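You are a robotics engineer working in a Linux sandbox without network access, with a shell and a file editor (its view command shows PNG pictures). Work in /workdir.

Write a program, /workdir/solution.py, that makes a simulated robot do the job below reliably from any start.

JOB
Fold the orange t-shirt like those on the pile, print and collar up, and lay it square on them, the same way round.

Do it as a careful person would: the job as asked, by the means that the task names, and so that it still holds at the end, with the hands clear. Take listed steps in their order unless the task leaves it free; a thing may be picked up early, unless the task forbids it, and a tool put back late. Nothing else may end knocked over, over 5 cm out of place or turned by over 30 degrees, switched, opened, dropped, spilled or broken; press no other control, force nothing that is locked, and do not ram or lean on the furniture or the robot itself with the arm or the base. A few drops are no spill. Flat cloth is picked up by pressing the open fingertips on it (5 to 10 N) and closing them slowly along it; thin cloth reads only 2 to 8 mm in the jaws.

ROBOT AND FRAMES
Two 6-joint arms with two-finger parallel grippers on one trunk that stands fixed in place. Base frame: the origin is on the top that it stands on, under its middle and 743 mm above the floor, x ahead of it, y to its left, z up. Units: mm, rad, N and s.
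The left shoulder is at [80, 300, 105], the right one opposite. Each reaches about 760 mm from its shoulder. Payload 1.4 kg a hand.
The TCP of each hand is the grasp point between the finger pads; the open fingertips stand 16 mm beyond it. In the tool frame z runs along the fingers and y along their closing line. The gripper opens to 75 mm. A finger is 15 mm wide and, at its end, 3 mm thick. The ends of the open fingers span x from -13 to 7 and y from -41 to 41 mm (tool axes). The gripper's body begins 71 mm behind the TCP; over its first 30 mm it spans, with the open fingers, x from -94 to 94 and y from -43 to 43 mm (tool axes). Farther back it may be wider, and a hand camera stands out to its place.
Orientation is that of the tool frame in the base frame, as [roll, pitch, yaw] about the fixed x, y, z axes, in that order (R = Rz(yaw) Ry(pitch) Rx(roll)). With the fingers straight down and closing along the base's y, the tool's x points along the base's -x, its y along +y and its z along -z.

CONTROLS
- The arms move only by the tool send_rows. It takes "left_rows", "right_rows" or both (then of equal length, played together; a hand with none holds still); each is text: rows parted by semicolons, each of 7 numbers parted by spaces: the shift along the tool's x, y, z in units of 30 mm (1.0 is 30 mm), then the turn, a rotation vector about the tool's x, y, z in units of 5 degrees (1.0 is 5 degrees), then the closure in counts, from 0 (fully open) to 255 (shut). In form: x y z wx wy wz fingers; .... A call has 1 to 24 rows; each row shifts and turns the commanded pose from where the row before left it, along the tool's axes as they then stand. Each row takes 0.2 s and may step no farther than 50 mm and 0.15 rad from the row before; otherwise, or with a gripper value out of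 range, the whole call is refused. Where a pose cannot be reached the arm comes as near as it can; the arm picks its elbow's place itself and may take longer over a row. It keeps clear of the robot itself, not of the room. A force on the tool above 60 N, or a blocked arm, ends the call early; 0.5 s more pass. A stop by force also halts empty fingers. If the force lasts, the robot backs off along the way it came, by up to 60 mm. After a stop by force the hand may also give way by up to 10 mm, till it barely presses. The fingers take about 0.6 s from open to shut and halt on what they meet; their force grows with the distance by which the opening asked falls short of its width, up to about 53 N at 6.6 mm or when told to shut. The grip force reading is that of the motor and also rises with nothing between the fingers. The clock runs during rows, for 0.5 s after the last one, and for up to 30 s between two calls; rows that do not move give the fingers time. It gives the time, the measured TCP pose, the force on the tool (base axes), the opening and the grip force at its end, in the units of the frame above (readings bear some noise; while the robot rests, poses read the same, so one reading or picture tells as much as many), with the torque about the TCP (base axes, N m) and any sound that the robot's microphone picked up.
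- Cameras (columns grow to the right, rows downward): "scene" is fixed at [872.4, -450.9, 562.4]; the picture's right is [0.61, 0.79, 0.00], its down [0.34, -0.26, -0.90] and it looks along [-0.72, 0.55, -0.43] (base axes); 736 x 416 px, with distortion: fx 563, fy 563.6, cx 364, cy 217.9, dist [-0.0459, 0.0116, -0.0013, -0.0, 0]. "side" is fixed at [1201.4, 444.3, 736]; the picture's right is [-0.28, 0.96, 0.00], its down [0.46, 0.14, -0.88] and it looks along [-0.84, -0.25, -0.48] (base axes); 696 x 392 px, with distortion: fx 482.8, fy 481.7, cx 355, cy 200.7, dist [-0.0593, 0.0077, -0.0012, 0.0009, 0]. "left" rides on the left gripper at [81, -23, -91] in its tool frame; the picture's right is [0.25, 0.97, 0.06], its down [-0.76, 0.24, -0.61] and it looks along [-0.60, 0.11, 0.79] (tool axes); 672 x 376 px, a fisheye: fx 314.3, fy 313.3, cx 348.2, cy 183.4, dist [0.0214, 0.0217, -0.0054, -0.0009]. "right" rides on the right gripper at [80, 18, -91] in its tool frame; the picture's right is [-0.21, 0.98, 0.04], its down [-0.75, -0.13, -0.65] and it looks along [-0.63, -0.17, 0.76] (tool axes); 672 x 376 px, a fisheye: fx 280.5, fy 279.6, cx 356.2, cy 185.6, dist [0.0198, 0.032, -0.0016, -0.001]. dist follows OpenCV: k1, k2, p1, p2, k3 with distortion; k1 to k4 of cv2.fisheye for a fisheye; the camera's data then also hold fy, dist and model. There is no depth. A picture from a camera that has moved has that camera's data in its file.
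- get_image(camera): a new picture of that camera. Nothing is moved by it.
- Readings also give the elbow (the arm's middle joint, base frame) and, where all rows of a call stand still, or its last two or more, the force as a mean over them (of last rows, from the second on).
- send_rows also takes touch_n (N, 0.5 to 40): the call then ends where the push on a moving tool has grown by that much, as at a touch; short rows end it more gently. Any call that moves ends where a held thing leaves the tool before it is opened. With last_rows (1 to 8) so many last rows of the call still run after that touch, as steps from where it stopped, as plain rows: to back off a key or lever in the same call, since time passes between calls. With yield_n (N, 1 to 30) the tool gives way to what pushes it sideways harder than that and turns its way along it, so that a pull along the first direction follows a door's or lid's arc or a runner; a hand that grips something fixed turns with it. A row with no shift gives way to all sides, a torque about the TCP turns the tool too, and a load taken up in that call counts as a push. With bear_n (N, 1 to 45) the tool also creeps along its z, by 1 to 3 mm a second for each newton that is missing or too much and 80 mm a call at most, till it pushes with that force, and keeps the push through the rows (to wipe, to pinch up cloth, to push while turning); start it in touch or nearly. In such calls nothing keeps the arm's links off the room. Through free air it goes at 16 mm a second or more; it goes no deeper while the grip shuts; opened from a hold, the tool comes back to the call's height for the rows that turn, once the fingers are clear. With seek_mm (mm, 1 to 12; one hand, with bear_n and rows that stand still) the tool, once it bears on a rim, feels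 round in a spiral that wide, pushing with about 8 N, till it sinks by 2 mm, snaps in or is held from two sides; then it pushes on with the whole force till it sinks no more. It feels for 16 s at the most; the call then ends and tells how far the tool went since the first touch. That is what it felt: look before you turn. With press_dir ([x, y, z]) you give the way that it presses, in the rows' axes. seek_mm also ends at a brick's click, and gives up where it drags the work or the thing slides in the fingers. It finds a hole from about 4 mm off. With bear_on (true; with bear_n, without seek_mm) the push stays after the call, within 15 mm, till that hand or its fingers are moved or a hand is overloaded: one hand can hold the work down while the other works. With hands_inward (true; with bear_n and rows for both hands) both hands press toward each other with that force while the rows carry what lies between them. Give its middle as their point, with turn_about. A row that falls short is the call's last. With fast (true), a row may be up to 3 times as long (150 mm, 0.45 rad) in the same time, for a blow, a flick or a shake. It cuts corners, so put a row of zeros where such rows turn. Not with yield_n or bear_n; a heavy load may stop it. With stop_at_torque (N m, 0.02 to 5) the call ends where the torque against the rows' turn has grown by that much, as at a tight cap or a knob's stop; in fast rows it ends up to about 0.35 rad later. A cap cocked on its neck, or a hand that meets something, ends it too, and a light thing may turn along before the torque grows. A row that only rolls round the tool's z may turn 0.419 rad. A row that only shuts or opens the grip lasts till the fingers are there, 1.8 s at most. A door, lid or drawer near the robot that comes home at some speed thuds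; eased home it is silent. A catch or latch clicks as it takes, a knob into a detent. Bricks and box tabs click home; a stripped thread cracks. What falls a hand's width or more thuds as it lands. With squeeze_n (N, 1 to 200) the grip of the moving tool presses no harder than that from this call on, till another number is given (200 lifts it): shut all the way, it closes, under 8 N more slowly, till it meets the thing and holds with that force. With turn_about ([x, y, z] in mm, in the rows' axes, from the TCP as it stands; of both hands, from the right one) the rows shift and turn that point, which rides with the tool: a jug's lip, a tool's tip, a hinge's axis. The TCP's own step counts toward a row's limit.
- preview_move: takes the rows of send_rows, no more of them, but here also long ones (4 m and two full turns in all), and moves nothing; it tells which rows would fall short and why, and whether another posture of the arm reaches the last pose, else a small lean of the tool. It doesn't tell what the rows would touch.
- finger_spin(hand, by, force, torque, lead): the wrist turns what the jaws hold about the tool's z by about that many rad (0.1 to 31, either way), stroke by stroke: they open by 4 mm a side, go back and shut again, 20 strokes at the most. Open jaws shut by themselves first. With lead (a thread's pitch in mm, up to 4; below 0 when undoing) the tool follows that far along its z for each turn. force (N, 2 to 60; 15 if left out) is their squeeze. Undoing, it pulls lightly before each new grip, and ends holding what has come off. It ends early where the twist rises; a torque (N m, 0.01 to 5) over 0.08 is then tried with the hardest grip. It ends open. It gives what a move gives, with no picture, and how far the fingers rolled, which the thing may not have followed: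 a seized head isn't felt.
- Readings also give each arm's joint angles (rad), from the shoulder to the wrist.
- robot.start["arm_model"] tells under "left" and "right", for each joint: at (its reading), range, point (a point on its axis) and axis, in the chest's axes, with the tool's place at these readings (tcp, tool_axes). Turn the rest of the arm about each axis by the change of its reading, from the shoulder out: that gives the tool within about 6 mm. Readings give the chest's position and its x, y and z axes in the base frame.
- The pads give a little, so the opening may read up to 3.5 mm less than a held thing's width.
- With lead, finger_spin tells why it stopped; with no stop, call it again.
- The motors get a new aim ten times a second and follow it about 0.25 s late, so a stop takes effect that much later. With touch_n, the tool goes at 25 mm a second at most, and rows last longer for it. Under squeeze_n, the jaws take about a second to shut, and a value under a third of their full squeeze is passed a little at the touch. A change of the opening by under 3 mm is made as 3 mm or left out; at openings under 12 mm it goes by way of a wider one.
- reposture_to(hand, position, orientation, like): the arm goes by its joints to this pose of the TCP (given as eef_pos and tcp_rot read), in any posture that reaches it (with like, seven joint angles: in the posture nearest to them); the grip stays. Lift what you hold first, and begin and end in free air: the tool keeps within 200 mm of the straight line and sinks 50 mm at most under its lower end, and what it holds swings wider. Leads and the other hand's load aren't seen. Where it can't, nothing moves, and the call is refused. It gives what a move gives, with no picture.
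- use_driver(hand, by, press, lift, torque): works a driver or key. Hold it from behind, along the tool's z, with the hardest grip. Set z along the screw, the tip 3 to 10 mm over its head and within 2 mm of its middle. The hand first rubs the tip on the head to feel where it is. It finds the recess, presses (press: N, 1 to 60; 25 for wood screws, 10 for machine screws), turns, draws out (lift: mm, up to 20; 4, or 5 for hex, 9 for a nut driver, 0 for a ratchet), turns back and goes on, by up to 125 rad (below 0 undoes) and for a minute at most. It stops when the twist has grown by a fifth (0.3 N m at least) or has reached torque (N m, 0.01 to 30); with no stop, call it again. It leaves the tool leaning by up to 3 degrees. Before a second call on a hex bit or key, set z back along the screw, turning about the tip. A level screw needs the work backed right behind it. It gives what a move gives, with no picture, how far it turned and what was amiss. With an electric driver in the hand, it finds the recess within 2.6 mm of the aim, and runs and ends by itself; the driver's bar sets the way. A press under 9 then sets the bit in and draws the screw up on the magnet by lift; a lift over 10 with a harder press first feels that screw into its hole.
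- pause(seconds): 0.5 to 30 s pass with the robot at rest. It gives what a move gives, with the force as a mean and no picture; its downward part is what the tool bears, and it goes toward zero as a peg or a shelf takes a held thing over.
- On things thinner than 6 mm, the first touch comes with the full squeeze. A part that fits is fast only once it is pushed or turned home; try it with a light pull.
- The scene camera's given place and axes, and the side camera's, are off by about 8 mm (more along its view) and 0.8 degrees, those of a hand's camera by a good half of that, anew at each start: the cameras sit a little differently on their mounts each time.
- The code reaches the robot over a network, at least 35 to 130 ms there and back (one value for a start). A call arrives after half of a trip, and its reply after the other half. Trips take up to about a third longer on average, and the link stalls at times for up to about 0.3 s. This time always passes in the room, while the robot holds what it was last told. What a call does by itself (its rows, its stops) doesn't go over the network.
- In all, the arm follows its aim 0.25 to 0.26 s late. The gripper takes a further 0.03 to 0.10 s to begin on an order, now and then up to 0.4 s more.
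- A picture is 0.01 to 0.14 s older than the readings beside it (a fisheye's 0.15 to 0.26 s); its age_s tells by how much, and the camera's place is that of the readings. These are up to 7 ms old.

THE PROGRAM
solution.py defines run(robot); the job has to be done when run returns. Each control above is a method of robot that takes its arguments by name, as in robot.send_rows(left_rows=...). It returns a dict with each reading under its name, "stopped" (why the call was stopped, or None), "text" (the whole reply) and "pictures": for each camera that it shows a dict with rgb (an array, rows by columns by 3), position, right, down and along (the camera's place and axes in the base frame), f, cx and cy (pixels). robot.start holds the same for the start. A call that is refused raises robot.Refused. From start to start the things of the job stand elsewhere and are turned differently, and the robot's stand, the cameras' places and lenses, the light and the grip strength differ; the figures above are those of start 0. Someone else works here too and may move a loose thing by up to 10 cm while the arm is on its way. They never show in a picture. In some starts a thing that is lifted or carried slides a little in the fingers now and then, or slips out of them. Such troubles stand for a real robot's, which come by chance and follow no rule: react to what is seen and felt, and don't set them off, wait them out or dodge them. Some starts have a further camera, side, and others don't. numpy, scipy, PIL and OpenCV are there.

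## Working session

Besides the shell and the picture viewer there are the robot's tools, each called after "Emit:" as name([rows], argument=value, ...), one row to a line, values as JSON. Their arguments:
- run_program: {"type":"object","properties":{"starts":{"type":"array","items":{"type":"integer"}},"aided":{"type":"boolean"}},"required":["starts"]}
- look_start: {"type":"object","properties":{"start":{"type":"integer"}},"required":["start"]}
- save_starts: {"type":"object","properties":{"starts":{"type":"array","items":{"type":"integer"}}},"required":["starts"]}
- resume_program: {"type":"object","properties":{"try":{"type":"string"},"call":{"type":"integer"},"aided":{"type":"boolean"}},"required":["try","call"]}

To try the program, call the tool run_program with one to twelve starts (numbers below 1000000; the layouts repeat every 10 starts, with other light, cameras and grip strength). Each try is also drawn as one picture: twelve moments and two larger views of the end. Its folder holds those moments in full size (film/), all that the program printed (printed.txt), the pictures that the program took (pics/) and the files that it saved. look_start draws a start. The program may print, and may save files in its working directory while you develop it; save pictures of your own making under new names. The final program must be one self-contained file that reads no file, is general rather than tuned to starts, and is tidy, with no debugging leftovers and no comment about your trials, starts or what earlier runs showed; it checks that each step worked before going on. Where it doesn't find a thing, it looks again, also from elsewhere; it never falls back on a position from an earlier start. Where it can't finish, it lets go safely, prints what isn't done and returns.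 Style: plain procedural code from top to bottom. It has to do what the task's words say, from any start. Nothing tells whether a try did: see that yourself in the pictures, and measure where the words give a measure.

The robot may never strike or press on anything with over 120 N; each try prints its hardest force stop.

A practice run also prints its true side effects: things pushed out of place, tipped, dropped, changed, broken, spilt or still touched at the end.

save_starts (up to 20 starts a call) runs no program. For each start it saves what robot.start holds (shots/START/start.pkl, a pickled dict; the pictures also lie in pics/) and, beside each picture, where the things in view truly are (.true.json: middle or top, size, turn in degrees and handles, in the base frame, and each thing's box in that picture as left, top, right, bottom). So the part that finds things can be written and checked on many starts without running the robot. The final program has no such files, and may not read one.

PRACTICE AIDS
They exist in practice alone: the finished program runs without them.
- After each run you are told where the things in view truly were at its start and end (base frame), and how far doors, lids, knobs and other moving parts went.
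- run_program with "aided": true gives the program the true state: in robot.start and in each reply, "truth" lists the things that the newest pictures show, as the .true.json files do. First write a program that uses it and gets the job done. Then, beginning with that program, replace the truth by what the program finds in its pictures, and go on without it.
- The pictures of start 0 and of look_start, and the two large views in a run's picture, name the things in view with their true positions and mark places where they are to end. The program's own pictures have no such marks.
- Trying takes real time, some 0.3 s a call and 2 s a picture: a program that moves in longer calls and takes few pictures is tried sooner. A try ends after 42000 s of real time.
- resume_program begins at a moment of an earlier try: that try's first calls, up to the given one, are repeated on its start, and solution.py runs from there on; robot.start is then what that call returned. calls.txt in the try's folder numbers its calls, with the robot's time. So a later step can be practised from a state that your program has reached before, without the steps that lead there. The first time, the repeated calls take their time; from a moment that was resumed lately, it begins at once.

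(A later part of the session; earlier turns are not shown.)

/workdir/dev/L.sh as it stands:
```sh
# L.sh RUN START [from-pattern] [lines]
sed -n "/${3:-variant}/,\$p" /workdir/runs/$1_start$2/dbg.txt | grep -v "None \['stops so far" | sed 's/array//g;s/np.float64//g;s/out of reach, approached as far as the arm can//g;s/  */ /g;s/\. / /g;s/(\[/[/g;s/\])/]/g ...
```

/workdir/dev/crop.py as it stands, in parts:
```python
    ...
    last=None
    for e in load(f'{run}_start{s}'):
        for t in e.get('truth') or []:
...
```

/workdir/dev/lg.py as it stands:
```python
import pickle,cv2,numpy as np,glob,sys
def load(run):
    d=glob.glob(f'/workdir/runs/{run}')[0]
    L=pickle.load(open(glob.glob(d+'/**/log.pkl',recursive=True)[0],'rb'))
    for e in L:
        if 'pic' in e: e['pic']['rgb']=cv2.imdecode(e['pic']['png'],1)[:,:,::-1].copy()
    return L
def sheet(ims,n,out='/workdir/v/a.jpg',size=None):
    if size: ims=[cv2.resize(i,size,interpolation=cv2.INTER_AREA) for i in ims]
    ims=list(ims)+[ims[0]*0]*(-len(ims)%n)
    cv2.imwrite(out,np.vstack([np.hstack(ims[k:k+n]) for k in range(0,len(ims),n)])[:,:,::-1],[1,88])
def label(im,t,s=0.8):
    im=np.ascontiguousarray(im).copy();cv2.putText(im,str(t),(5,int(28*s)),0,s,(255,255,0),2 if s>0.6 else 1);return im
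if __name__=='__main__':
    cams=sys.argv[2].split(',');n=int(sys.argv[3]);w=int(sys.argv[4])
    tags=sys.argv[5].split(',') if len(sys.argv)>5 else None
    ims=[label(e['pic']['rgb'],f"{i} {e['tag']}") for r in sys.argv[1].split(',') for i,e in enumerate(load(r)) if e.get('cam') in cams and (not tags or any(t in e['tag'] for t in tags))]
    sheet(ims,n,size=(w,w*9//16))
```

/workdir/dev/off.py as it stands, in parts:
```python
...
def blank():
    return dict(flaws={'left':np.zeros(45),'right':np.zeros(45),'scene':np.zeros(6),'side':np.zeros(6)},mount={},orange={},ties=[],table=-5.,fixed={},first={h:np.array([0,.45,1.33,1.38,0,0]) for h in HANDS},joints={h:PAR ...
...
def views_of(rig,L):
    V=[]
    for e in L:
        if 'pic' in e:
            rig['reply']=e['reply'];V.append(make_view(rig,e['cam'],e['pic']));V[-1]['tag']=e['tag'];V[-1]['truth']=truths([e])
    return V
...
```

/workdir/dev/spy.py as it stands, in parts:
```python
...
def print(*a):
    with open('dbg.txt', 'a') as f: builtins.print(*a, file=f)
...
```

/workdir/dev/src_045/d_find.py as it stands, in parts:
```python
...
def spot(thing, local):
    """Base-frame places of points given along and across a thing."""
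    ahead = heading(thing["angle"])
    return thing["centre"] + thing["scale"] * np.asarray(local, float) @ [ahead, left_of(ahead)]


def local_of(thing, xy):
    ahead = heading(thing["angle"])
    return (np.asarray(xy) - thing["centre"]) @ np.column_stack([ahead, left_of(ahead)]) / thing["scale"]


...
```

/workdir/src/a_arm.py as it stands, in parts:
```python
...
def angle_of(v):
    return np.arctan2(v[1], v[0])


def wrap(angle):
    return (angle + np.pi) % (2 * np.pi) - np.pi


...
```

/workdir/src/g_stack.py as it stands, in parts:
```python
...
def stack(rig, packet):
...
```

Emit:
run_program(starts=[1,11,21,2,12,4,14,7,17,8,18,28], aided=true)

```text
start 1: the program ran to its end; ended at 423 s after 251 calls; force stops 0; side effects: none; picture: runs/046_start1/film.png
truly, at the start (base frame, mm): orange club t-shirt middle [317.0, 246.0, -3.0], its own corners (two of the hem, then the upper outer ends) [[100.0, 114.0, -4.0], [126.0, 414.0, -3.0], [438.0, 466.0, -2.0], [398.0, 7.0, -2.0]], the middle of its top edge [497.0, 230.0, -4.0], 100% lying open; folded club t-shirt middle [428.0, 577.0, 35.0]; folded club t-shirt middle [425.0, 574.0, 16.0]; shirt board middle [425.0, 575.0, 0.0], turned 84.0 degrees; shirt basket middle [119.0, 616.0, 27.0], turned 87.0 degrees
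truly, at the end (base frame, mm): orange club t-shirt middle [438.0, 571.0, 62.0], its own corners (two of the hem, then the upper outer ends) [[360.0, 603.0, 78.0], [357.0, 571.0, 66.0], [423.0, 532.0, 67.0], [426.0, 537.0, 53.0]], the middle of its top edge [350.0, 592.0, 76.0], 22% lying open; folded club t-shirt middle [429.0, 577.0, 35.0]; folded club t-shirt middle [425.0, 574.0, 16.0]; shirt board middle [425.0, 575.0, 0.0], turned 84.0 degrees; shirt basket middle [119.0, 616.0, 27.0], turned 87.0 degrees

start 11: the program ran to its end; ended at 431 s after 258 calls; force stops 0; side effects: none; picture: runs/046_start11/film.png
truly, at the start (base frame, mm): orange club t-shirt middle [317.0, 246.0, -3.0], its own corners (two of the hem, then the upper outer ends) [[100.0, 114.0, -4.0], [126.0, 414.0, -3.0], [438.0, 466.0, -2.0], [398.0, 7.0, -2.0]], the middle of its top edge [497.0, 230.0, -4.0], 100% lying open; folded club t-shirt middle [428.0, 577.0, 35.0]; folded club t-shirt middle [425.0, 574.0, 16.0]; shirt board middle [425.0, 575.0, 0.0], turned 84.0 degrees; shirt basket middle [119.0, 616.0, 27.0], turned 87.0 degrees
truly, at the end (base frame, mm): orange club t-shirt middle [457.0, 573.0, 60.0], its own corners (two of the hem, then the upper outer ends) [[366.0, 609.0, 68.0], [358.0, 582.0, 53.0], [436.0, 522.0, 63.0], [507.0, 583.0, 51.0]], the middle of its top edge [369.0, 581.0, 69.0], 24% lying open; folded club t-shirt middle [428.0, 577.0, 35.0]; folded club t-shirt middle [425.0, 574.0, 16.0]; shirt board middle [425.0, 575.0, 0.0], turned 84.0 degrees; shirt basket middle [112.0, 617.0, 27.0], turned 87.0 degrees

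start 21: the program ran to its end; ended at 414 s after 258 calls; force stops 0; side effects: none; picture: runs/046_start21/film.png
truly, at the start (base frame, mm): orange club t-shirt middle [317.0, 246.0, -3.0], its own corners (two of the hem, then the upper outer ends) [[100.0, 114.0, -4.0], [126.0, 414.0, -3.0], [438.0, 466.0, -2.0], [398.0, 7.0, -2.0]], the middle of its top edge [497.0, 230.0, -4.0], 100% lying open; folded club t-shirt middle [428.0, 577.0, 35.0]; folded club t-shirt middle [425.0, 574.0, 16.0]; shirt board middle [425.0, 575.0, 0.0], turned 84.0 degrees; shirt basket middle [119.0, 616.0, 27.0], turned 87.0 degrees
truly, at the end (base frame, mm): orange club t-shirt middle [445.0, 577.0, 59.0], its own corners (two of the hem, then the upper outer ends) [[362.0, 581.0, 66.0], [369.0, 608.0, 66.0], [416.0, 526.0, 64.0], [419.0, 566.0, 54.0]], the middle of its top edge [355.0, 587.0, 55.0], 24% lying open; folded club t-shirt middle [428.0, 577.0, 35.0]; folded club t-shirt middle [425.0, 574.0, 16.0]; shirt board middle [425.0, 575.0, 0.0], turned 84.0 degrees

start 2: the program ran to its end; ended at 946 s after 659 calls; force stops 0; side effects: none; picture: runs/046_start2/film.png
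truly, at the start (base frame, mm): orange club t-shirt middle [296.0, 81.0, -7.0], its own corners (two of the hem, then the upper outer ends) [[44.0, 112.0, -8.0], [250.0, 331.0, -8.0], [525.0, 177.0, 5.0], [211.0, -155.0, -6.0]], the middle of its top edge [427.0, -42.0, -8.0], 100% lying open; shirt basket middle [399.0, 475.0, 23.0], turned 19.0 degrees; folded club t-shirt middle [609.0, 242.0, 32.0]; folded club t-shirt middle [605.0, 241.0, 12.0]; shirt board middle [605.0, 242.0, -3.0], turned 58.0 degrees
truly, at the end (base frame, mm): orange club t-shirt middle [177.0, 108.0, 4.0], its own corners (two of the hem, then the upper outer ends) [[42.0, 103.0, -1.0], [127.0, 172.0, 2.0], [115.0, 64.0, 0.0], [208.0, 126.0, 4.0]], the middle of its top edge [145.0, 135.0, 22.0], 26% lying open; shirt basket middle [399.0, 475.0, 23.0], turned 19.0 degrees; folded club t-shirt middle [609.0, 242.0, 32.0]; folded club t-shirt middle [605.0, 241.0, 12.0]; shirt board middle [605.0, 242.0, -3.0], turned 58.0 degrees
e 1277, in make_room
    raise Unfinished("the shirt cannot be brought within reach")
<run_path>.Unfinished: the shirt cannot be brought within reach

start 12: the program ran to its end; ended at 600 s after 398 calls; force stops 0; side effects: none; picture: runs/046_start12/film.png
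truly, at the start (base frame, mm): orange club t-shirt middle [296.0, 81.0, -7.0], its own corners (two of the hem, then the upper outer ends) [[44.0, 112.0, -8.0], [250.0, 331.0, -8.0], [525.0, 177.0, 5.0], [211.0, -155.0, -6.0]], the middle of its top edge [427.0, -42.0, -8.0], 100% lying open; shirt basket middle [399.0, 475.0, 23.0], turned 19.0 degrees; folded club t-shirt middle [609.0, 242.0, 32.0]; folded club t-shirt middle [605.0, 241.0, 12.0]; shirt board middle [605.0, 242.0, -3.0], turned 58.0 degrees
truly, at the end (base frame, mm): orange club t-shirt middle [643.0, 210.0, 47.0], its own corners (two of the hem, then the upper outer ends) [[709.0, 105.0, 11.0], [541.0, 217.0, 44.0], [665.0, 231.0, 65.0], [702.0, 100.0, -45.0]], the middle of its top edge [623.0, 152.0, 64.0], 27% lying open; shirt basket middle [399.0, 475.0, 23.0], turned 19.0 degrees; folded club t-shirt middle [610.0, 242.0, 31.0]; folded club t-shirt middle [605.0, 241.0, 12.0]; shirt board middle [605.0, 242.0, -3.0], turned 58.0 degrees

start 4: the program ran to its end; ended at 420 s after 277 calls; force stops 0; side effects: none; picture: runs/046_start4/film.png
truly, at the start (base frame, mm): orange club t-shirt middle [327.0, -59.0, -1.0], its own corners (two of the hem, then the upper outer ends) [[504.0, -242.0, -1.0], [205.0, -282.0, -1.0], [86.0, 11.0, 0.0], [542.0, 72.0, 0.0]], the middle of its top edge [304.0, 120.0, -1.0], 100% lying open; shirt basket middle [671.0, 164.0, 30.0], turned 9.0 degrees; folded club t-shirt middle [671.0, -139.0, 38.0]; folded club t-shirt middle [666.0, -138.0, 19.0]; shirt board middle [667.0, -137.0, 3.0], turned 31.0 degrees
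truly, at the end (base frame, mm): orange club t-shirt middle [675.0, -147.0, 62.0], its own corners (two of the hem, then the upper outer ends) [[606.0, -88.0, 77.0], [623.0, -75.0, 73.0], [652.0, -127.0, 50.0], [699.0, -96.0, 62.0]], the middle of its top edge [612.0, -83.0, 80.0], 25% lying open; folded club t-shirt middle [671.0, -139.0, 37.0]; folded club t-shirt middle [666.0, -138.0, 18.0]; shirt board middle [667.0, -137.0, 3.0], turned 31.0 degrees; shirt basket middle [671.0, 164.0, 30.0], turned 9.0 degrees

start 14: the program ran to its end; ended at 380 s after 263 calls; force stops 0; side effects: none; picture: runs/046_start14/film.png
truly, at the start (base frame, mm): orange club t-shirt middle [327.0, -59.0, -1.0], its own corners (two of the hem, then the upper outer ends) [[504.0, -242.0, -1.0], [205.0, -282.0, -1.0], [86.0, 11.0, 0.0], [542.0, 72.0, 0.0]], the middle of its top edge [304.0, 120.0, -1.0], 100% lying open; shirt basket middle [671.0, 164.0, 30.0], turned 9.0 degrees; folded club t-shirt middle [671.0, -139.0, 38.0]; folded club t-shirt middle [666.0, -138.0, 19.0]; shirt board middle [667.0, -137.0, 3.0], turned 31.0 degrees
truly, at the end (base frame, mm): orange club t-shirt middle [408.0, 208.0, 19.0], its own corners (two of the hem, then the upper outer ends) [[402.0, 224.0, 59.0], [350.0, 213.0, 47.0], [380.0, 224.0, 31.0], [427.0, 260.0, 29.0]], the middle of its top edge [451.0, 257.0, 40.0], 23% lying open; folded club t-shirt middle [671.0, -139.0, 38.0]; folded club t-shirt middle [666.0, -138.0, 19.0]; shirt board middle [667.0, -137.0, 3.0], turned 31.0 degrees; shirt basket middle [671.0, 164.0, 30.0], turned 9.0 degrees

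start 7: the program ran to its end; ended at 442 s after 287 calls; force stops 0; side effects: none; picture: runs/046_start7/film.png
truly, at the start (base frame, mm): orange club t-shirt middle [320.0, -131.0, -6.0], its own corners (two of the hem, then the upper outer ends) [[463.0, -337.0, 1.0], [166.0, -333.0, -7.0], [92.0, -26.0, -6.0], [551.0, -35.0, -5.0]], the middle of its top edge [323.0, 49.0, -7.0], 100% lying open; folded club t-shirt middle [581.0, -291.0, 32.0]; folded club t-shirt middle [578.0, -287.0, 13.0]; shirt board middle [580.0, -287.0, -3.0], turned -14.0 degrees; shirt basket middle [711.0, -37.0, 24.0], turned -10.0 degrees
truly, at the end (base frame, mm): orange club t-shirt middle [581.0, -310.0, 58.0], its own corners (two of the hem, then the upper outer ends) [[587.0, -228.0, 60.0], [598.0, -232.0, 63.0], [566.0, -279.0, 51.0], [638.0, -296.0, 66.0]], the middle of its top edge [591.0, -216.0, 59.0], 23% lying open; folded club t-shirt middle [581.0, -291.0, 32.0]; folded club t-shirt middle [578.0, -287.0, 13.0]; shirt board middle [580.0, -287.0, -3.0], turned -14.0 degrees

start 17: the program ran to its end; ended at 375 s after 245 calls; force stops 0; side effects: none; picture: runs/046_start17/film.png
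truly, at the start (base frame, mm): orange club t-shirt middle [320.0, -131.0, -6.0], its own corners (two of the hem, then the upper outer ends) [[463.0, -337.0, 1.0], [166.0, -333.0, -7.0], [92.0, -26.0, -6.0], [551.0, -35.0, -5.0]], the middle of its top edge [323.0, 49.0, -7.0], 100% lying open; folded club t-shirt middle [581.0, -291.0, 32.0]; folded club t-shirt middle [578.0, -287.0, 13.0]; shirt board middle [580.0, -287.0, -3.0], turned -14.0 degrees; shirt basket middle [711.0, -37.0, 24.0], turned -10.0 degrees
truly, at the end (base frame, mm): orange club t-shirt middle [585.0, -308.0, 56.0], its own corners (two of the hem, then the upper outer ends) [[591.0, -227.0, 58.0], [602.0, -225.0, 68.0], [588.0, -311.0, 50.0], [634.0, -291.0, 60.0]], the middle of its top edge [598.0, -225.0, 71.0], 23% lying open; folded club t-shirt middle [581.0, -291.0, 32.0]; folded club t-shirt middle [578.0, -287.0, 13.0]; shirt board middle [580.0, -287.0, -3.0], turned -14.0 degrees

start 8: the program ran to its end; ended at 493 s after 320 calls; force stops 0; side effects: none; picture: runs/046_start8/film.png
truly, at the start (base frame, mm): orange club t-shirt middle [321.0, 184.0, -6.0], its own corners (two of the hem, then the upper outer ends) [[575.0, 197.0, -6.0], [409.0, -55.0, -6.0], [109.0, 47.0, -5.0], [363.0, 432.0, -5.0]], the middle of its top edge [170.0, 283.0, -6.0], 100% lying open; folded club t-shirt middle [587.0, 413.0, 33.0]; folded club t-shirt middle [583.0, 410.0, 14.0]; shirt board middle [583.0, 411.0, -2.0], turned 81.0 degrees; shirt basket middle [332.0, 605.0, 25.0], turned 64.0 degrees
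truly, at the end (base frame, mm): orange club t-shirt middle [608.0, 415.0, 57.0], its own corners (two of the hem, then the upper outer ends) [[528.0, 425.0, 67.0], [526.0, 428.0, 73.0], [618.0, 446.0, 50.0], [607.0, 455.0, 55.0]], the middle of its top edge [522.0, 422.0, 72.0], 22% lying open; folded club t-shirt middle [587.0, 413.0, 32.0]; folded club t-shirt middle [583.0, 410.0, 13.0]; shirt board middle [583.0, 411.0, -2.0], turned 81.0 degrees; shirt basket middle [332.0, 605.0, 25.0], turned 64.0 degrees

start 18: the program ran to its end; ended at 456 s after 282 calls; force stops 0; side effects: none; picture: runs/046_start18/film.png
truly, at the start (base frame, mm): orange club t-shirt middle [321.0, 184.0, -6.0], its own corners (two of the hem, then the upper outer ends) [[575.0, 197.0, -6.0], [409.0, -55.0, -6.0], [109.0, 47.0, -5.0], [363.0, 432.0, -5.0]], the middle of its top edge [170.0, 283.0, -6.0], 100% lying open; folded club t-shirt middle [587.0, 413.0, 33.0]; folded club t-shirt middle [583.0, 410.0, 14.0]; shirt board middle [583.0, 411.0, -2.0], turned 81.0 degrees; shirt basket middle [332.0, 605.0, 25.0], turned 64.0 degrees
truly, at the end (base frame, mm): orange club t-shirt middle [615.0, 414.0, 56.0], its own corners (two of the hem, then the upper outer ends) [[527.0, 421.0, 53.0], [537.0, 417.0, 71.0], [583.0, 430.0, 54.0], [613.0, 459.0, 58.0]], the middle of its top edge [526.0, 420.0, 71.0], 23% lying open; folded club t-shirt middle [587.0, 413.0, 33.0]; folded club t-shirt middle [583.0, 410.0, 13.0]; shirt board middle [583.0, 411.0, -2.0], turned 81.0 degrees; shirt basket middle [332.0, 605.0, 25.0], turned 64.0 degrees

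start 28: the program ran to its end; ended at 278 s after 254 calls; force stops 0; side effects: none; picture: runs/046_start28/film.png
truly, at the start (base frame, mm): orange club t-shirt middle [321.0, 184.0, -6.0], its own corners (two of the hem, then the upper outer ends) [[575.0, 197.0, -6.0], [409.0, -55.0, -6.0], [109.0, 47.0, -5.0], [363.0, 432.0, -5.0]], the middle of its top edge [170.0, 283.0, -6.0], 100% lying open; folded club t-shirt middle [587.0, 413.0, 33.0]; folded club t-shirt middle [583.0, 410.0, 14.0]; shirt board middle [583.0, 411.0, -2.0], turned 81.0 degrees; shirt basket middle [332.0, 605.0, 25.0], turned 64.0 degrees
truly, at the end (base frame, mm): orange club t-shirt middle [321.0, 184.0, -6.0], its own corners (two of the hem, then the upper outer ends) [[575.0, 197.0, -6.0], [409.0, -55.0, -6.0], [109.0, 47.0, -5.0], [363.0, 432.0, -5.0]], the middle of its top edge [170.0, 283.0, -6.0], 100% lying open; folded club t-shirt middle [587.0, 413.0, 33.0]; folded club t-shirt middle [583.0, 410.0, 14.0]; shirt board middle [583.0, 411.0, -2.0], turned 81.0 degrees; shirt basket middle [332.0, 605.0, 25.0], turned 64.0 degrees
solution.py:877: RuntimeWarning: Mean of empty slice.
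  return with_maps({**shirt, "sides": list(sides), "outline": outline, "covered": cloth[inside].mean()}, {**chart, "cloth": cloth})
  ret = ret.dtype.type(ret / rcount)
  File "solution.py", line 1067, in plan_grips
    if grips[0].get("hand", order[0]) != order[0]:
       ~~~~~^^^
IndexError: list index out of range
```

```bash
cd /workdir/dev && cat > res.py <<'E'
import sys,re
from off import *
# res.py RUN:starts ncols width [rows: p=packet on table, l=laid, h=height] : in the pile's frame, collar up
run,starts=sys.argv[1].split(':');n=int(sys.argv[2]);w=int(sys.argv[3]);rows=sys.argv[4] if len(sys.argv)>4 else 'pl'
if not starts: starts=','.join(sorted([d.split('start')[1] for d in glob.glob(f'/workdir/runs/{run}_*')],key=lambda s:(int(s)%10,int(s))))
def draw(e,c,a,layer='rgb',lo=0):
    m=e['map'];rgb=cv2.imdecode(m['rgb'],1);k=len(rgb)
    if layer=='h': rgb=(cv2.applyColorMap(np.clip((m['height']-float(lo))*255./50,0,255).astype('u1'),cv2.COLORMAP_TURBO)[:,:,::-1]*np.unpackbits(m['cloth'])[:k*k].reshape(k,k,1)).astype('u1')
    g=np.linspace(140,-140,w);xy=spot({'centre':c,'angle':a,'scale':1},np.stack(np.meshgrid(g,g,indexing='ij'),-1))
    p=((xy-m['corner'])/m['step']).astype('f4');im=cv2.remap(rgb,p[...,1],p[...,0],cv2.INTER_CUBIC)
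    f=lambda u,v:(int((140-v)/280*w),int((140-u)/280*w));cv2.rectangle(im,f(97,83),f(-97,-83),(0,255,255),1);return im
ims=[]
for s in starts.split(','):
    L=load(f'{run}_start{s}');M=[e for e in L if 'map' in e];txt=open(f'/workdir/runs/{run}_start{s}/dbg.txt').read()
    laid=[e for e in M if e['tag']=='laid'];pk=[e for e in M if e['tag'] not in('laid','pile') and len(e['lines'][0])==12]
    col=[];z=np.zeros((w,w,3),'u1');info=''
    if 'p' in rows:
        if pk: l=pk[-1]['lines'][0];a=angle_of(l[1]-l[0]);col.append(draw(pk[-1],(l[0]+l[-1]+l[3]+l[-4])/4,a))
        else: col.append(z)
    if laid:
        T=laid[-1]['things'];l=laid[-1]['lines'][1];a0=angle_of(l[1]-l[0]);b=T['shirt board'];a=np.radians(b['yaw']+90);a+=np.pi*(abs(wrap(a-a0))>2);c=np.array(T['folded club t-shirt']['centre'][:2])
        o=T['orange club t-shirt'];P={'centre':c,'angle':a,'scale':1};info='off %s top %d'%(local_of(P,o['centre'][:2]).round().astype(int),o['top_z']-T['folded club t-shirt']['top_z'])
    for r in rows.replace('p',''): col.append(draw(laid[-1],c,a,'rgb' if r=='l' else 'h',50) if laid else z)
    ims.append(label(np.vstack(col),s,.6))
    print(s,*re.findall(r'variant \{(.*)\}',txt),'skew',*['%.1f'%float(x) for x in re.findall(r"'skew': (?:np.float64\()?([-\d.e]*)",txt)],info,'w',*re.findall(r'== scooped.*\n.* w (.*)',txt),'fails',txt.count('pinch False'),txt.count('lead False'),'notes',txt.count('NOTE'),*re.findall(r'(?:Unfinished|Error): (.*)',txt))
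sheet(ims,n)
E
python res.py 046: 6 300 | sed "s/'//g"
```

```text
1 steep: 0.9, flat: 0.15 skew 0.3 off [-10   5] top 39 w 10.1 fails 0 0 notes 0
11 steep: 0.0, flat: 0.0 skew 0.0 off [-29   1] top 35 w 7.7 fails 0 0 notes 0
21 steep: 0.3, flat: 0.15, hemline: 0, cuffline: 12 skew 0.0 off [-17  -2] top 33 w 9.0 fails 0 0 notes 0
2 steep: 0.3, flat: 0.15, hemline: -2, cuffline: 4 skew  w fails 3 0 notes 3 the shirt cannot be brought within reach
12 steep: 0.7, flat: 0.4, hemline: 0, cuffline: 12 skew 0.3 off [-45  10] top 41 w 4.6 fails 1 0 notes 4
4 steep: 0.9, flat: 0.7, deeper: 12 skew 0.8 off [-9  1] top 44 w 8.2 fails 0 0 notes 0
14 steep: 0.3, flat: 0.15, deeper: 12 skew 0.8 off [433  47] top 28 w 6.4 fails 0 0 notes 7
7 steep: 0.7, flat: 0.4 skew 0.7 off [-18  -5] top 35 w 8.0 fails 0 0 notes 0
17 steep: 0.9, flat: 0.7 skew 0.7 off [-16  -8] top 35 w 7.8 fails 0 0 notes 0
8 steep: 0.9, flat: 0.7, hemline: -2, cuffline: 4 skew 0.3 off [-20  -5] top 37 w 8.1 fails 0 0 notes 1
18 steep: 0.3, flat: 0.15 skew 0.0 off [-27  -5] top 34 w 9.5 fails 0 0 notes 0
28 steep: 0.0, flat: 0.0, deeper: 12 skew  w fails 0 0 notes 0 list index out of range
```

View /workdir/v/a.jpg

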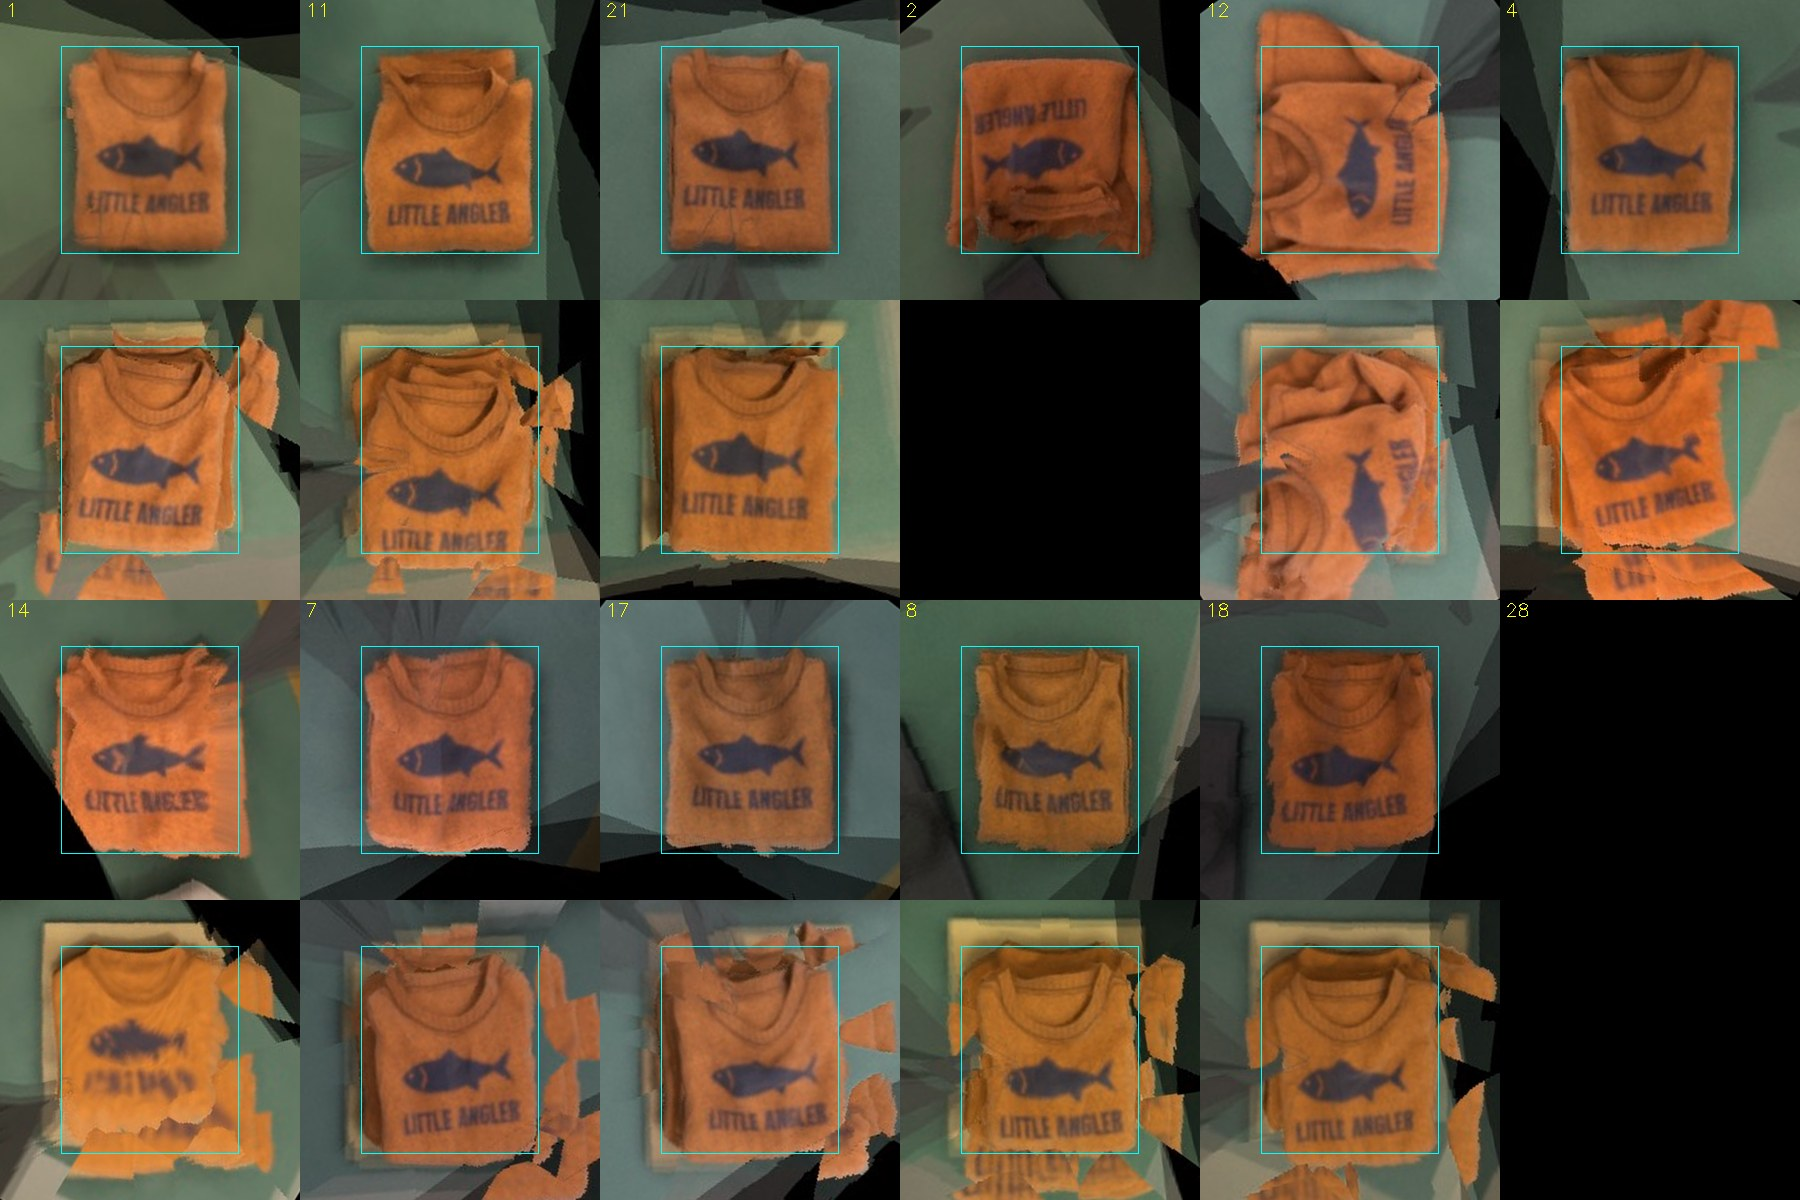

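```bash
cd /workdir/dev && W=170 bash L.sh 046 28 variant 12; echo; W=200 bash L.sh 046 14 'CHECKPOINT packet' 24; echo;  W=200 bash L.sh 046 12 'CHECKPOINT flat' 56 | grep -v 'edges\|seen call'; python maps.py 046:12,2 8 230 flat,slid,fold h=0
```

```text
variant {'steep': 0.0, 'flat': 0.0, 'deeper': 12}
== pile seen call 76 clock 82.7 real 123
 (232,156) 0 scale 1.0 size [220.24 236.94] top 29.9 peak 33.09 beyond 90.65 print -87.75
== pile seen call 109 clock 117.8 real 182
 (229,185) 56 scale 1.0 size [12.43 96.11] top 32.06 peak 40.49 beyond 146.38 print -175.5
== pile seen call 142 clock 152.7 real 225
 (267,186) -53 scale 1.0 size [250.93 194.09] top 28.51 peak 30.58 beyond 120.03 print -29.25
== pile seen call 175 clock 186.8 real 266
 (311,121) 10 scale 1.0 size [ 12.96 111.57] top 29.44 peak 31.76 beyond 183.47 print -290.25
== pile seen call 214 clock 226.9 real 315
 (581,417) 170 scale 1.0 size [192.11 173.43] top 52.54 peak 56.88 beyond 15.71 print 2929.5
== flat seen call 253 clock 274.3 real 370

CHECKPOINT packet 201
hold {'hand': 'right', 'flip': 3.141592653589793, 'skew': (0.8), 'hang': (138.0779625746892), 'at': [ 41.17, -10.76], 'cost': (2.629339158298638)}
best place 2.8 (413,246) 165 sc
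choose 3150.4 limit 2.9 None
choose 0.0 limit 4.0 [(0.0)], {'left': ([413., 106.], [0.92, 0.38, 0 ], [ 0., 0., -1.])})
slide 1.0
== slid seen call 218 clock 334.3 real 2230
 (416,247) 164 scale 1.0 size [192.19 171.4 ] top 29.64 peak 42.46 beyond 5.26 print 2702.25
best place 0.9 (336,267) -175 s
choose 1.8 limit 2.2 [(1.8)], {'right': ([300., 223.], [0.28, 0.16, 0.95], [ 0.82, 0.47, -0.32]), 'left': ([481., 230.], [0.63, 0.78, 0 ], [ 0.44, -0.35, -0.83])})
CHECKPOINT scoop 220
== scooped call 226 clock 350.7 real 2510
 right [381.9 266.6 23 ] off [ 1.6 -2.8 1.7] q [ 1.16 0.87 1.63 -0.56 0.6 1.75] F [-0.7, -0.1, -0.4] w 6.4
 scooped [[439.0, 234.0, 14.0], 49.0), [671.0, -139.0, 38.0], 48.0), [666.0, -138.0, 19.0], 28.0)]
NOTE 231 send_rows None ['right hand : row 8 (row 8: the arm would meet the other arm; short by 33.0 mm and 0.0 rad)']
== above call 231 clock 354.7 real 2628
 right [374.1 254.8 148.4] off [0 0 0.] q [1.12 0.68 1.11 0.52 0.42 1.99] F [-1.9, -3.9, -4.8] w 6.2
The right arm goes on from its readings.
NOTE 235 send_rows None ['right hand : row 2 (row 2: the arm would meet the other arm; short by 6.0 mm and 0.0 rad)']
The right arm goes on from its readings.
NOTE 236 send_rows None ['right hand : row 1 (row 1: the arm would meet the other arm; short by 32.0 mm and 0.052 rad)']
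== laid call 236 clock 357.3 real 2700
 right [387.8 244.9 145.7] off [0 0 0.] q [1.07 0.68 1.11 0.53 0.36 1.97] F [-5.2, -2.2, -4.9] w 24.4
The right arm goes on from its readings.

CHECKPOINT flat 80
best place 3.6 (231,5) -83 scal
best place 2.9 (271,5) 136 scal
best place 2.9 (271,5) 136 scal
choose 13.7 limit 1.8 None
choose 0.2 limit 4.0 [(0.2)], {'right': ([433., 88.], [-0.38, -0.92, 0 ], [ 0.18, -0.08, -0.98]), 'left': ([150., 82.], [-0.71, 0.71, 0 ], [ 0., 0., -1.])})
NOTE 83 send_rows None ['right hand : row 3 (row 3: the arm would meet the other arm; short by 13.0 mm and 0.017 rad)']
NOTE 86 send_rows None ['left hand : row 3 (row 3: the arm would meet the other arm; short by 13.0 mm and 0.0 rad)']
slide 0.0
 (291,84) -43 scale 1.0 covered 0.99
best place 3.1 (271,4) 136 scal
choose 14.8 limit 3.1 None
choose 0.2 limit 4.0 [(0.2)], {'left': ([433., 88.], [ 0.71, -0.71, 0 ], [ 0.14, 0.14, -0.98]), 'right': ([149., 82.], [0.38, 0.92, 0 ], [ 0., 0., -1.])})
NOTE 104 send_rows None ['left hand : row 3 (row 3: the arm would meet the other arm; short by 10.0 mm and 0.017 rad)']
NOTE 107 send_rows None ['right hand : row 3 (row 3: the arm would meet the other arm; short by 19.0 mm and 0.0 rad)']
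slide 0.0
 (291,85) -43 scale 1.0 covered 0.98
best place 3.0 (271,5) 136 scal
choose 14.2 limit 5.9 None
choose 5.0 limit 4.0 None
choose 0.0 limit 4.0 [(0.0)], {'right': ([371., 9.], [-1., 0., 0.], [ 0 , 0.2 , -0.98]), 'left': ([212., 162.], [0., 1., 0.], [ 0., 0., -1.])})
slide 1.0
 (274,31) -149 scale 1.0 covered 0.89
best place 2.2 (274,11) 140 sca
choose 6.1 limit 11.4 None
choose 0.0 limit 4.0 [(0.0)], {'left': ([137., 67.], [0.92, 0.38, 0 ], [ 0., 0., -1.]), 'right': ([411., -5.], [-1., 0., 0.], [ 0., 0., -1.])})
slide 1.0
 (286,-24) 149 scale 1.0 covered 0.86
best place 0.6 (286,15) 139 sca
choose 1.1 limit 9.3 [(1.1)], {'left': ([324., 191.], [0.71, 0.71, 0 ], [ 0.14, -0.14, -0.98])})
== pinch True call 169 clock 232.2 real 825
 left [328.2 197.3 -7.6] off [13.4 1.8 10.9] q [-0.36 0.14 2.14 0.7 0.07 0.33] F [0.9, 1.3, 9.2] w 1.7
== lead True call 170 clock 235.5 real 896
 left [204.9 -8.7 13.3] off [-0.7 -0.4 0.8] q [-1.36 0.81 1.28 1.49 -0.61 -0.71] F [0.7, 3.2, 0.9] w 1.7
 (302,-6) 153 scale 1.0 covered 0.87
best place 0.5 (282,53) 153 sca
choose 0.9 limit -7.8 None
choose 0.0 limit 4.0 [(0.0)], {'left': ([203., 43.], [1., 0., 0.], [ 0., 0., -1.]), 'right': ([401., -55.], [-1., 0., 0.], [ 0., 0., -1.])})
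slide 1.0
 (280,39) 150 scale 1.0 covered 0.89
best place 0.3 (280,39) 150 sca
choose 0.3 limit 1.6 None
choose 0.0 limit 4.0 [(0.0)], {'left': ([185., 94.], [1., 0., 0.], [ 0., 0., -1.]), 'right': ([376., -16.], [0.92, 0.38, 0 ], [ 0., 0., -1.])})
slide 1.0
```

View /workdir/v/a.jpg

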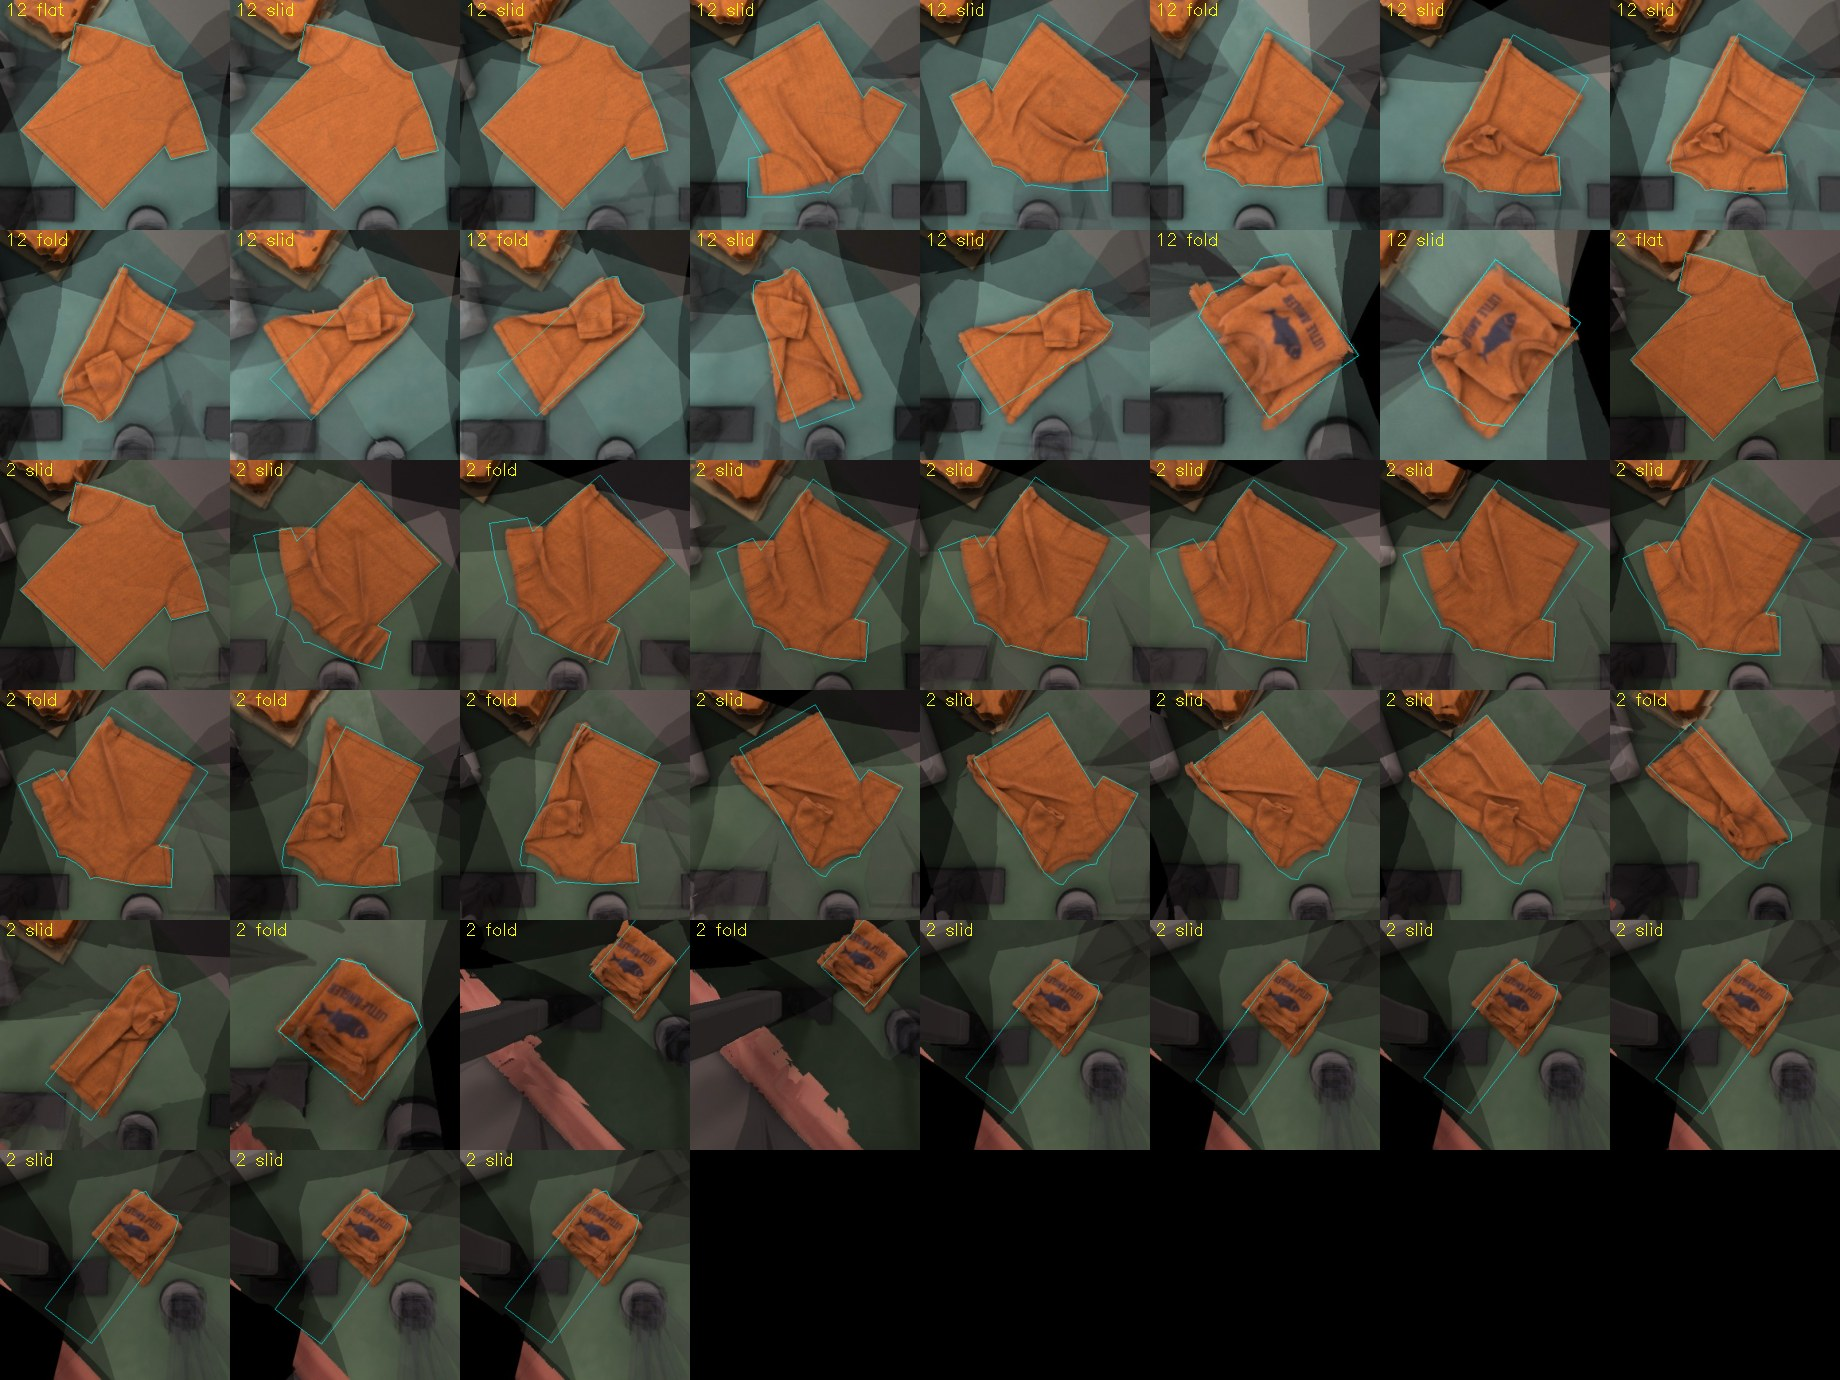

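```bash
cd /workdir/dev && cat > t23.py <<'E'
from off import *
L=load(sys.argv[1]);R=[e for e in L if e['tag']=='rig'][0]['rig'];print(R['table'],R['orange'])
P=[e for e in L if 'pic' in e];print([(e['cam'][0],e['call']) for e in P[:34]])
rig=blank();V=views_of(rig,P[:26])
ims=[]
for v in V[:24]:
    im=v['rgb'].copy();im[v['cloth']>0]=im[v['cloth']>0]//2+[0,0,120];ims.append(cv2.resize(im,(300,168)))
sheet(ims,6)
E
python t23.py 046_start28; sed -n '/^def weave_marks/,/^def twists/p' ../src/b_cam.py
```

```text
-5.675166472992061 {'scene': (np.float32(0.5396174), np.int64(45204)), 'right': (np.float32(0.6263056), np.int64(80761)), 'left': (np.float32(0.6441038), np.int64(81367)), 'side': (np.float32(0.5981906), np.int64(16178))}
[('s', 0), ('r', 0), ('l', 0), ('s', 0), ('l', 5), ('l', 8), ('r', 11), ('r', 14), ('r', 17), ('r', 20), ('r', 23), ('r', 26), ('r', 29), ('r', 32), ('l', 35), ('l', 38), ('l', 41), ('l', 44), ('l', 47), ('l', 50), ('l', 53), ('l', 56), ('s', 57), ('s', 58), ('l', 61), ('l', 64), ('l', 67), ('l', 70), ('l', 73), ('l', 76), ('l', 79), ('l', 82), ('l', 85), ('l', 88)]
def weave_marks(rig, view, grid, height):
    """Marks in the weave: their places on the grid, descriptors, and rays in the camera's axes."""
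    z = rig["table"] + height
    picture = np.clip(128 + 1000 * from_above(view, "weave", grid, z), 0, 255).astype(np.uint8)
    mask = morph(from_above(view, "cloth", grid, z) > 0.5, cv2.MORPH_ERODE, 2).astype(np.uint8)
    keys, descriptors = cv2.SIFT_create(nfeatures=2000, contrastThreshold=0.012).detectAndCompute(picture, mask)
    xy = grid["corner"] + grid["step"] * np.array([k.pt[::-1] for k in keys]).reshape(-1, 2)
    rays = (np.c_[xy, np.full(len(xy), z)] - view["place"]) @ view["axes"]
    return {"view": view, "xy": xy, "descriptors": descriptors, "rays": rays / np.linalg.norm(rays, axis=1, keepdims=True)}


def tie(a, b, height, spread, reach):
    """The marks that two views share, if any. They lie `height` over the table, give or take `spread`."""
    if min(len(a["xy"]), len(b["xy"])) < 12:
        return []
    pairs = cv2.BFMatcher().knnMatch(a["descriptors"], b["descriptors"], 2)
    pairs = np.array([(m.queryIdx, m.trainIdx) for m, n in pairs if m.distance < 0.78 * n.distance], int).reshape(-1, 2)
    pairs = pairs[np.linalg.norm(a["xy"][pairs[:, 0]] - b["xy"][pairs[:, 1]], axis=1) < reach]
    if len(pairs) < 12:
        return []
    agree = cv2.findHomography(a["xy"][pairs[:, 0]], b["xy"][pairs[:, 1]], cv2.RANSAC, 1.5 + spread / 8)[1]
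    pairs = pairs[agree[:, 0] > 0]
    if len(pairs) < 12:
        return []
    pairs = pairs[np.random.default_rng(0).permutation(len(pairs))[:40]]
    return [{"views": (a["view"], b["view"]), "rays": (a["rays"][pairs[:, 0]], b["rays"][pairs[:, 1]]), "height": height, "spread": spread}]


def twists(point, axes):
```

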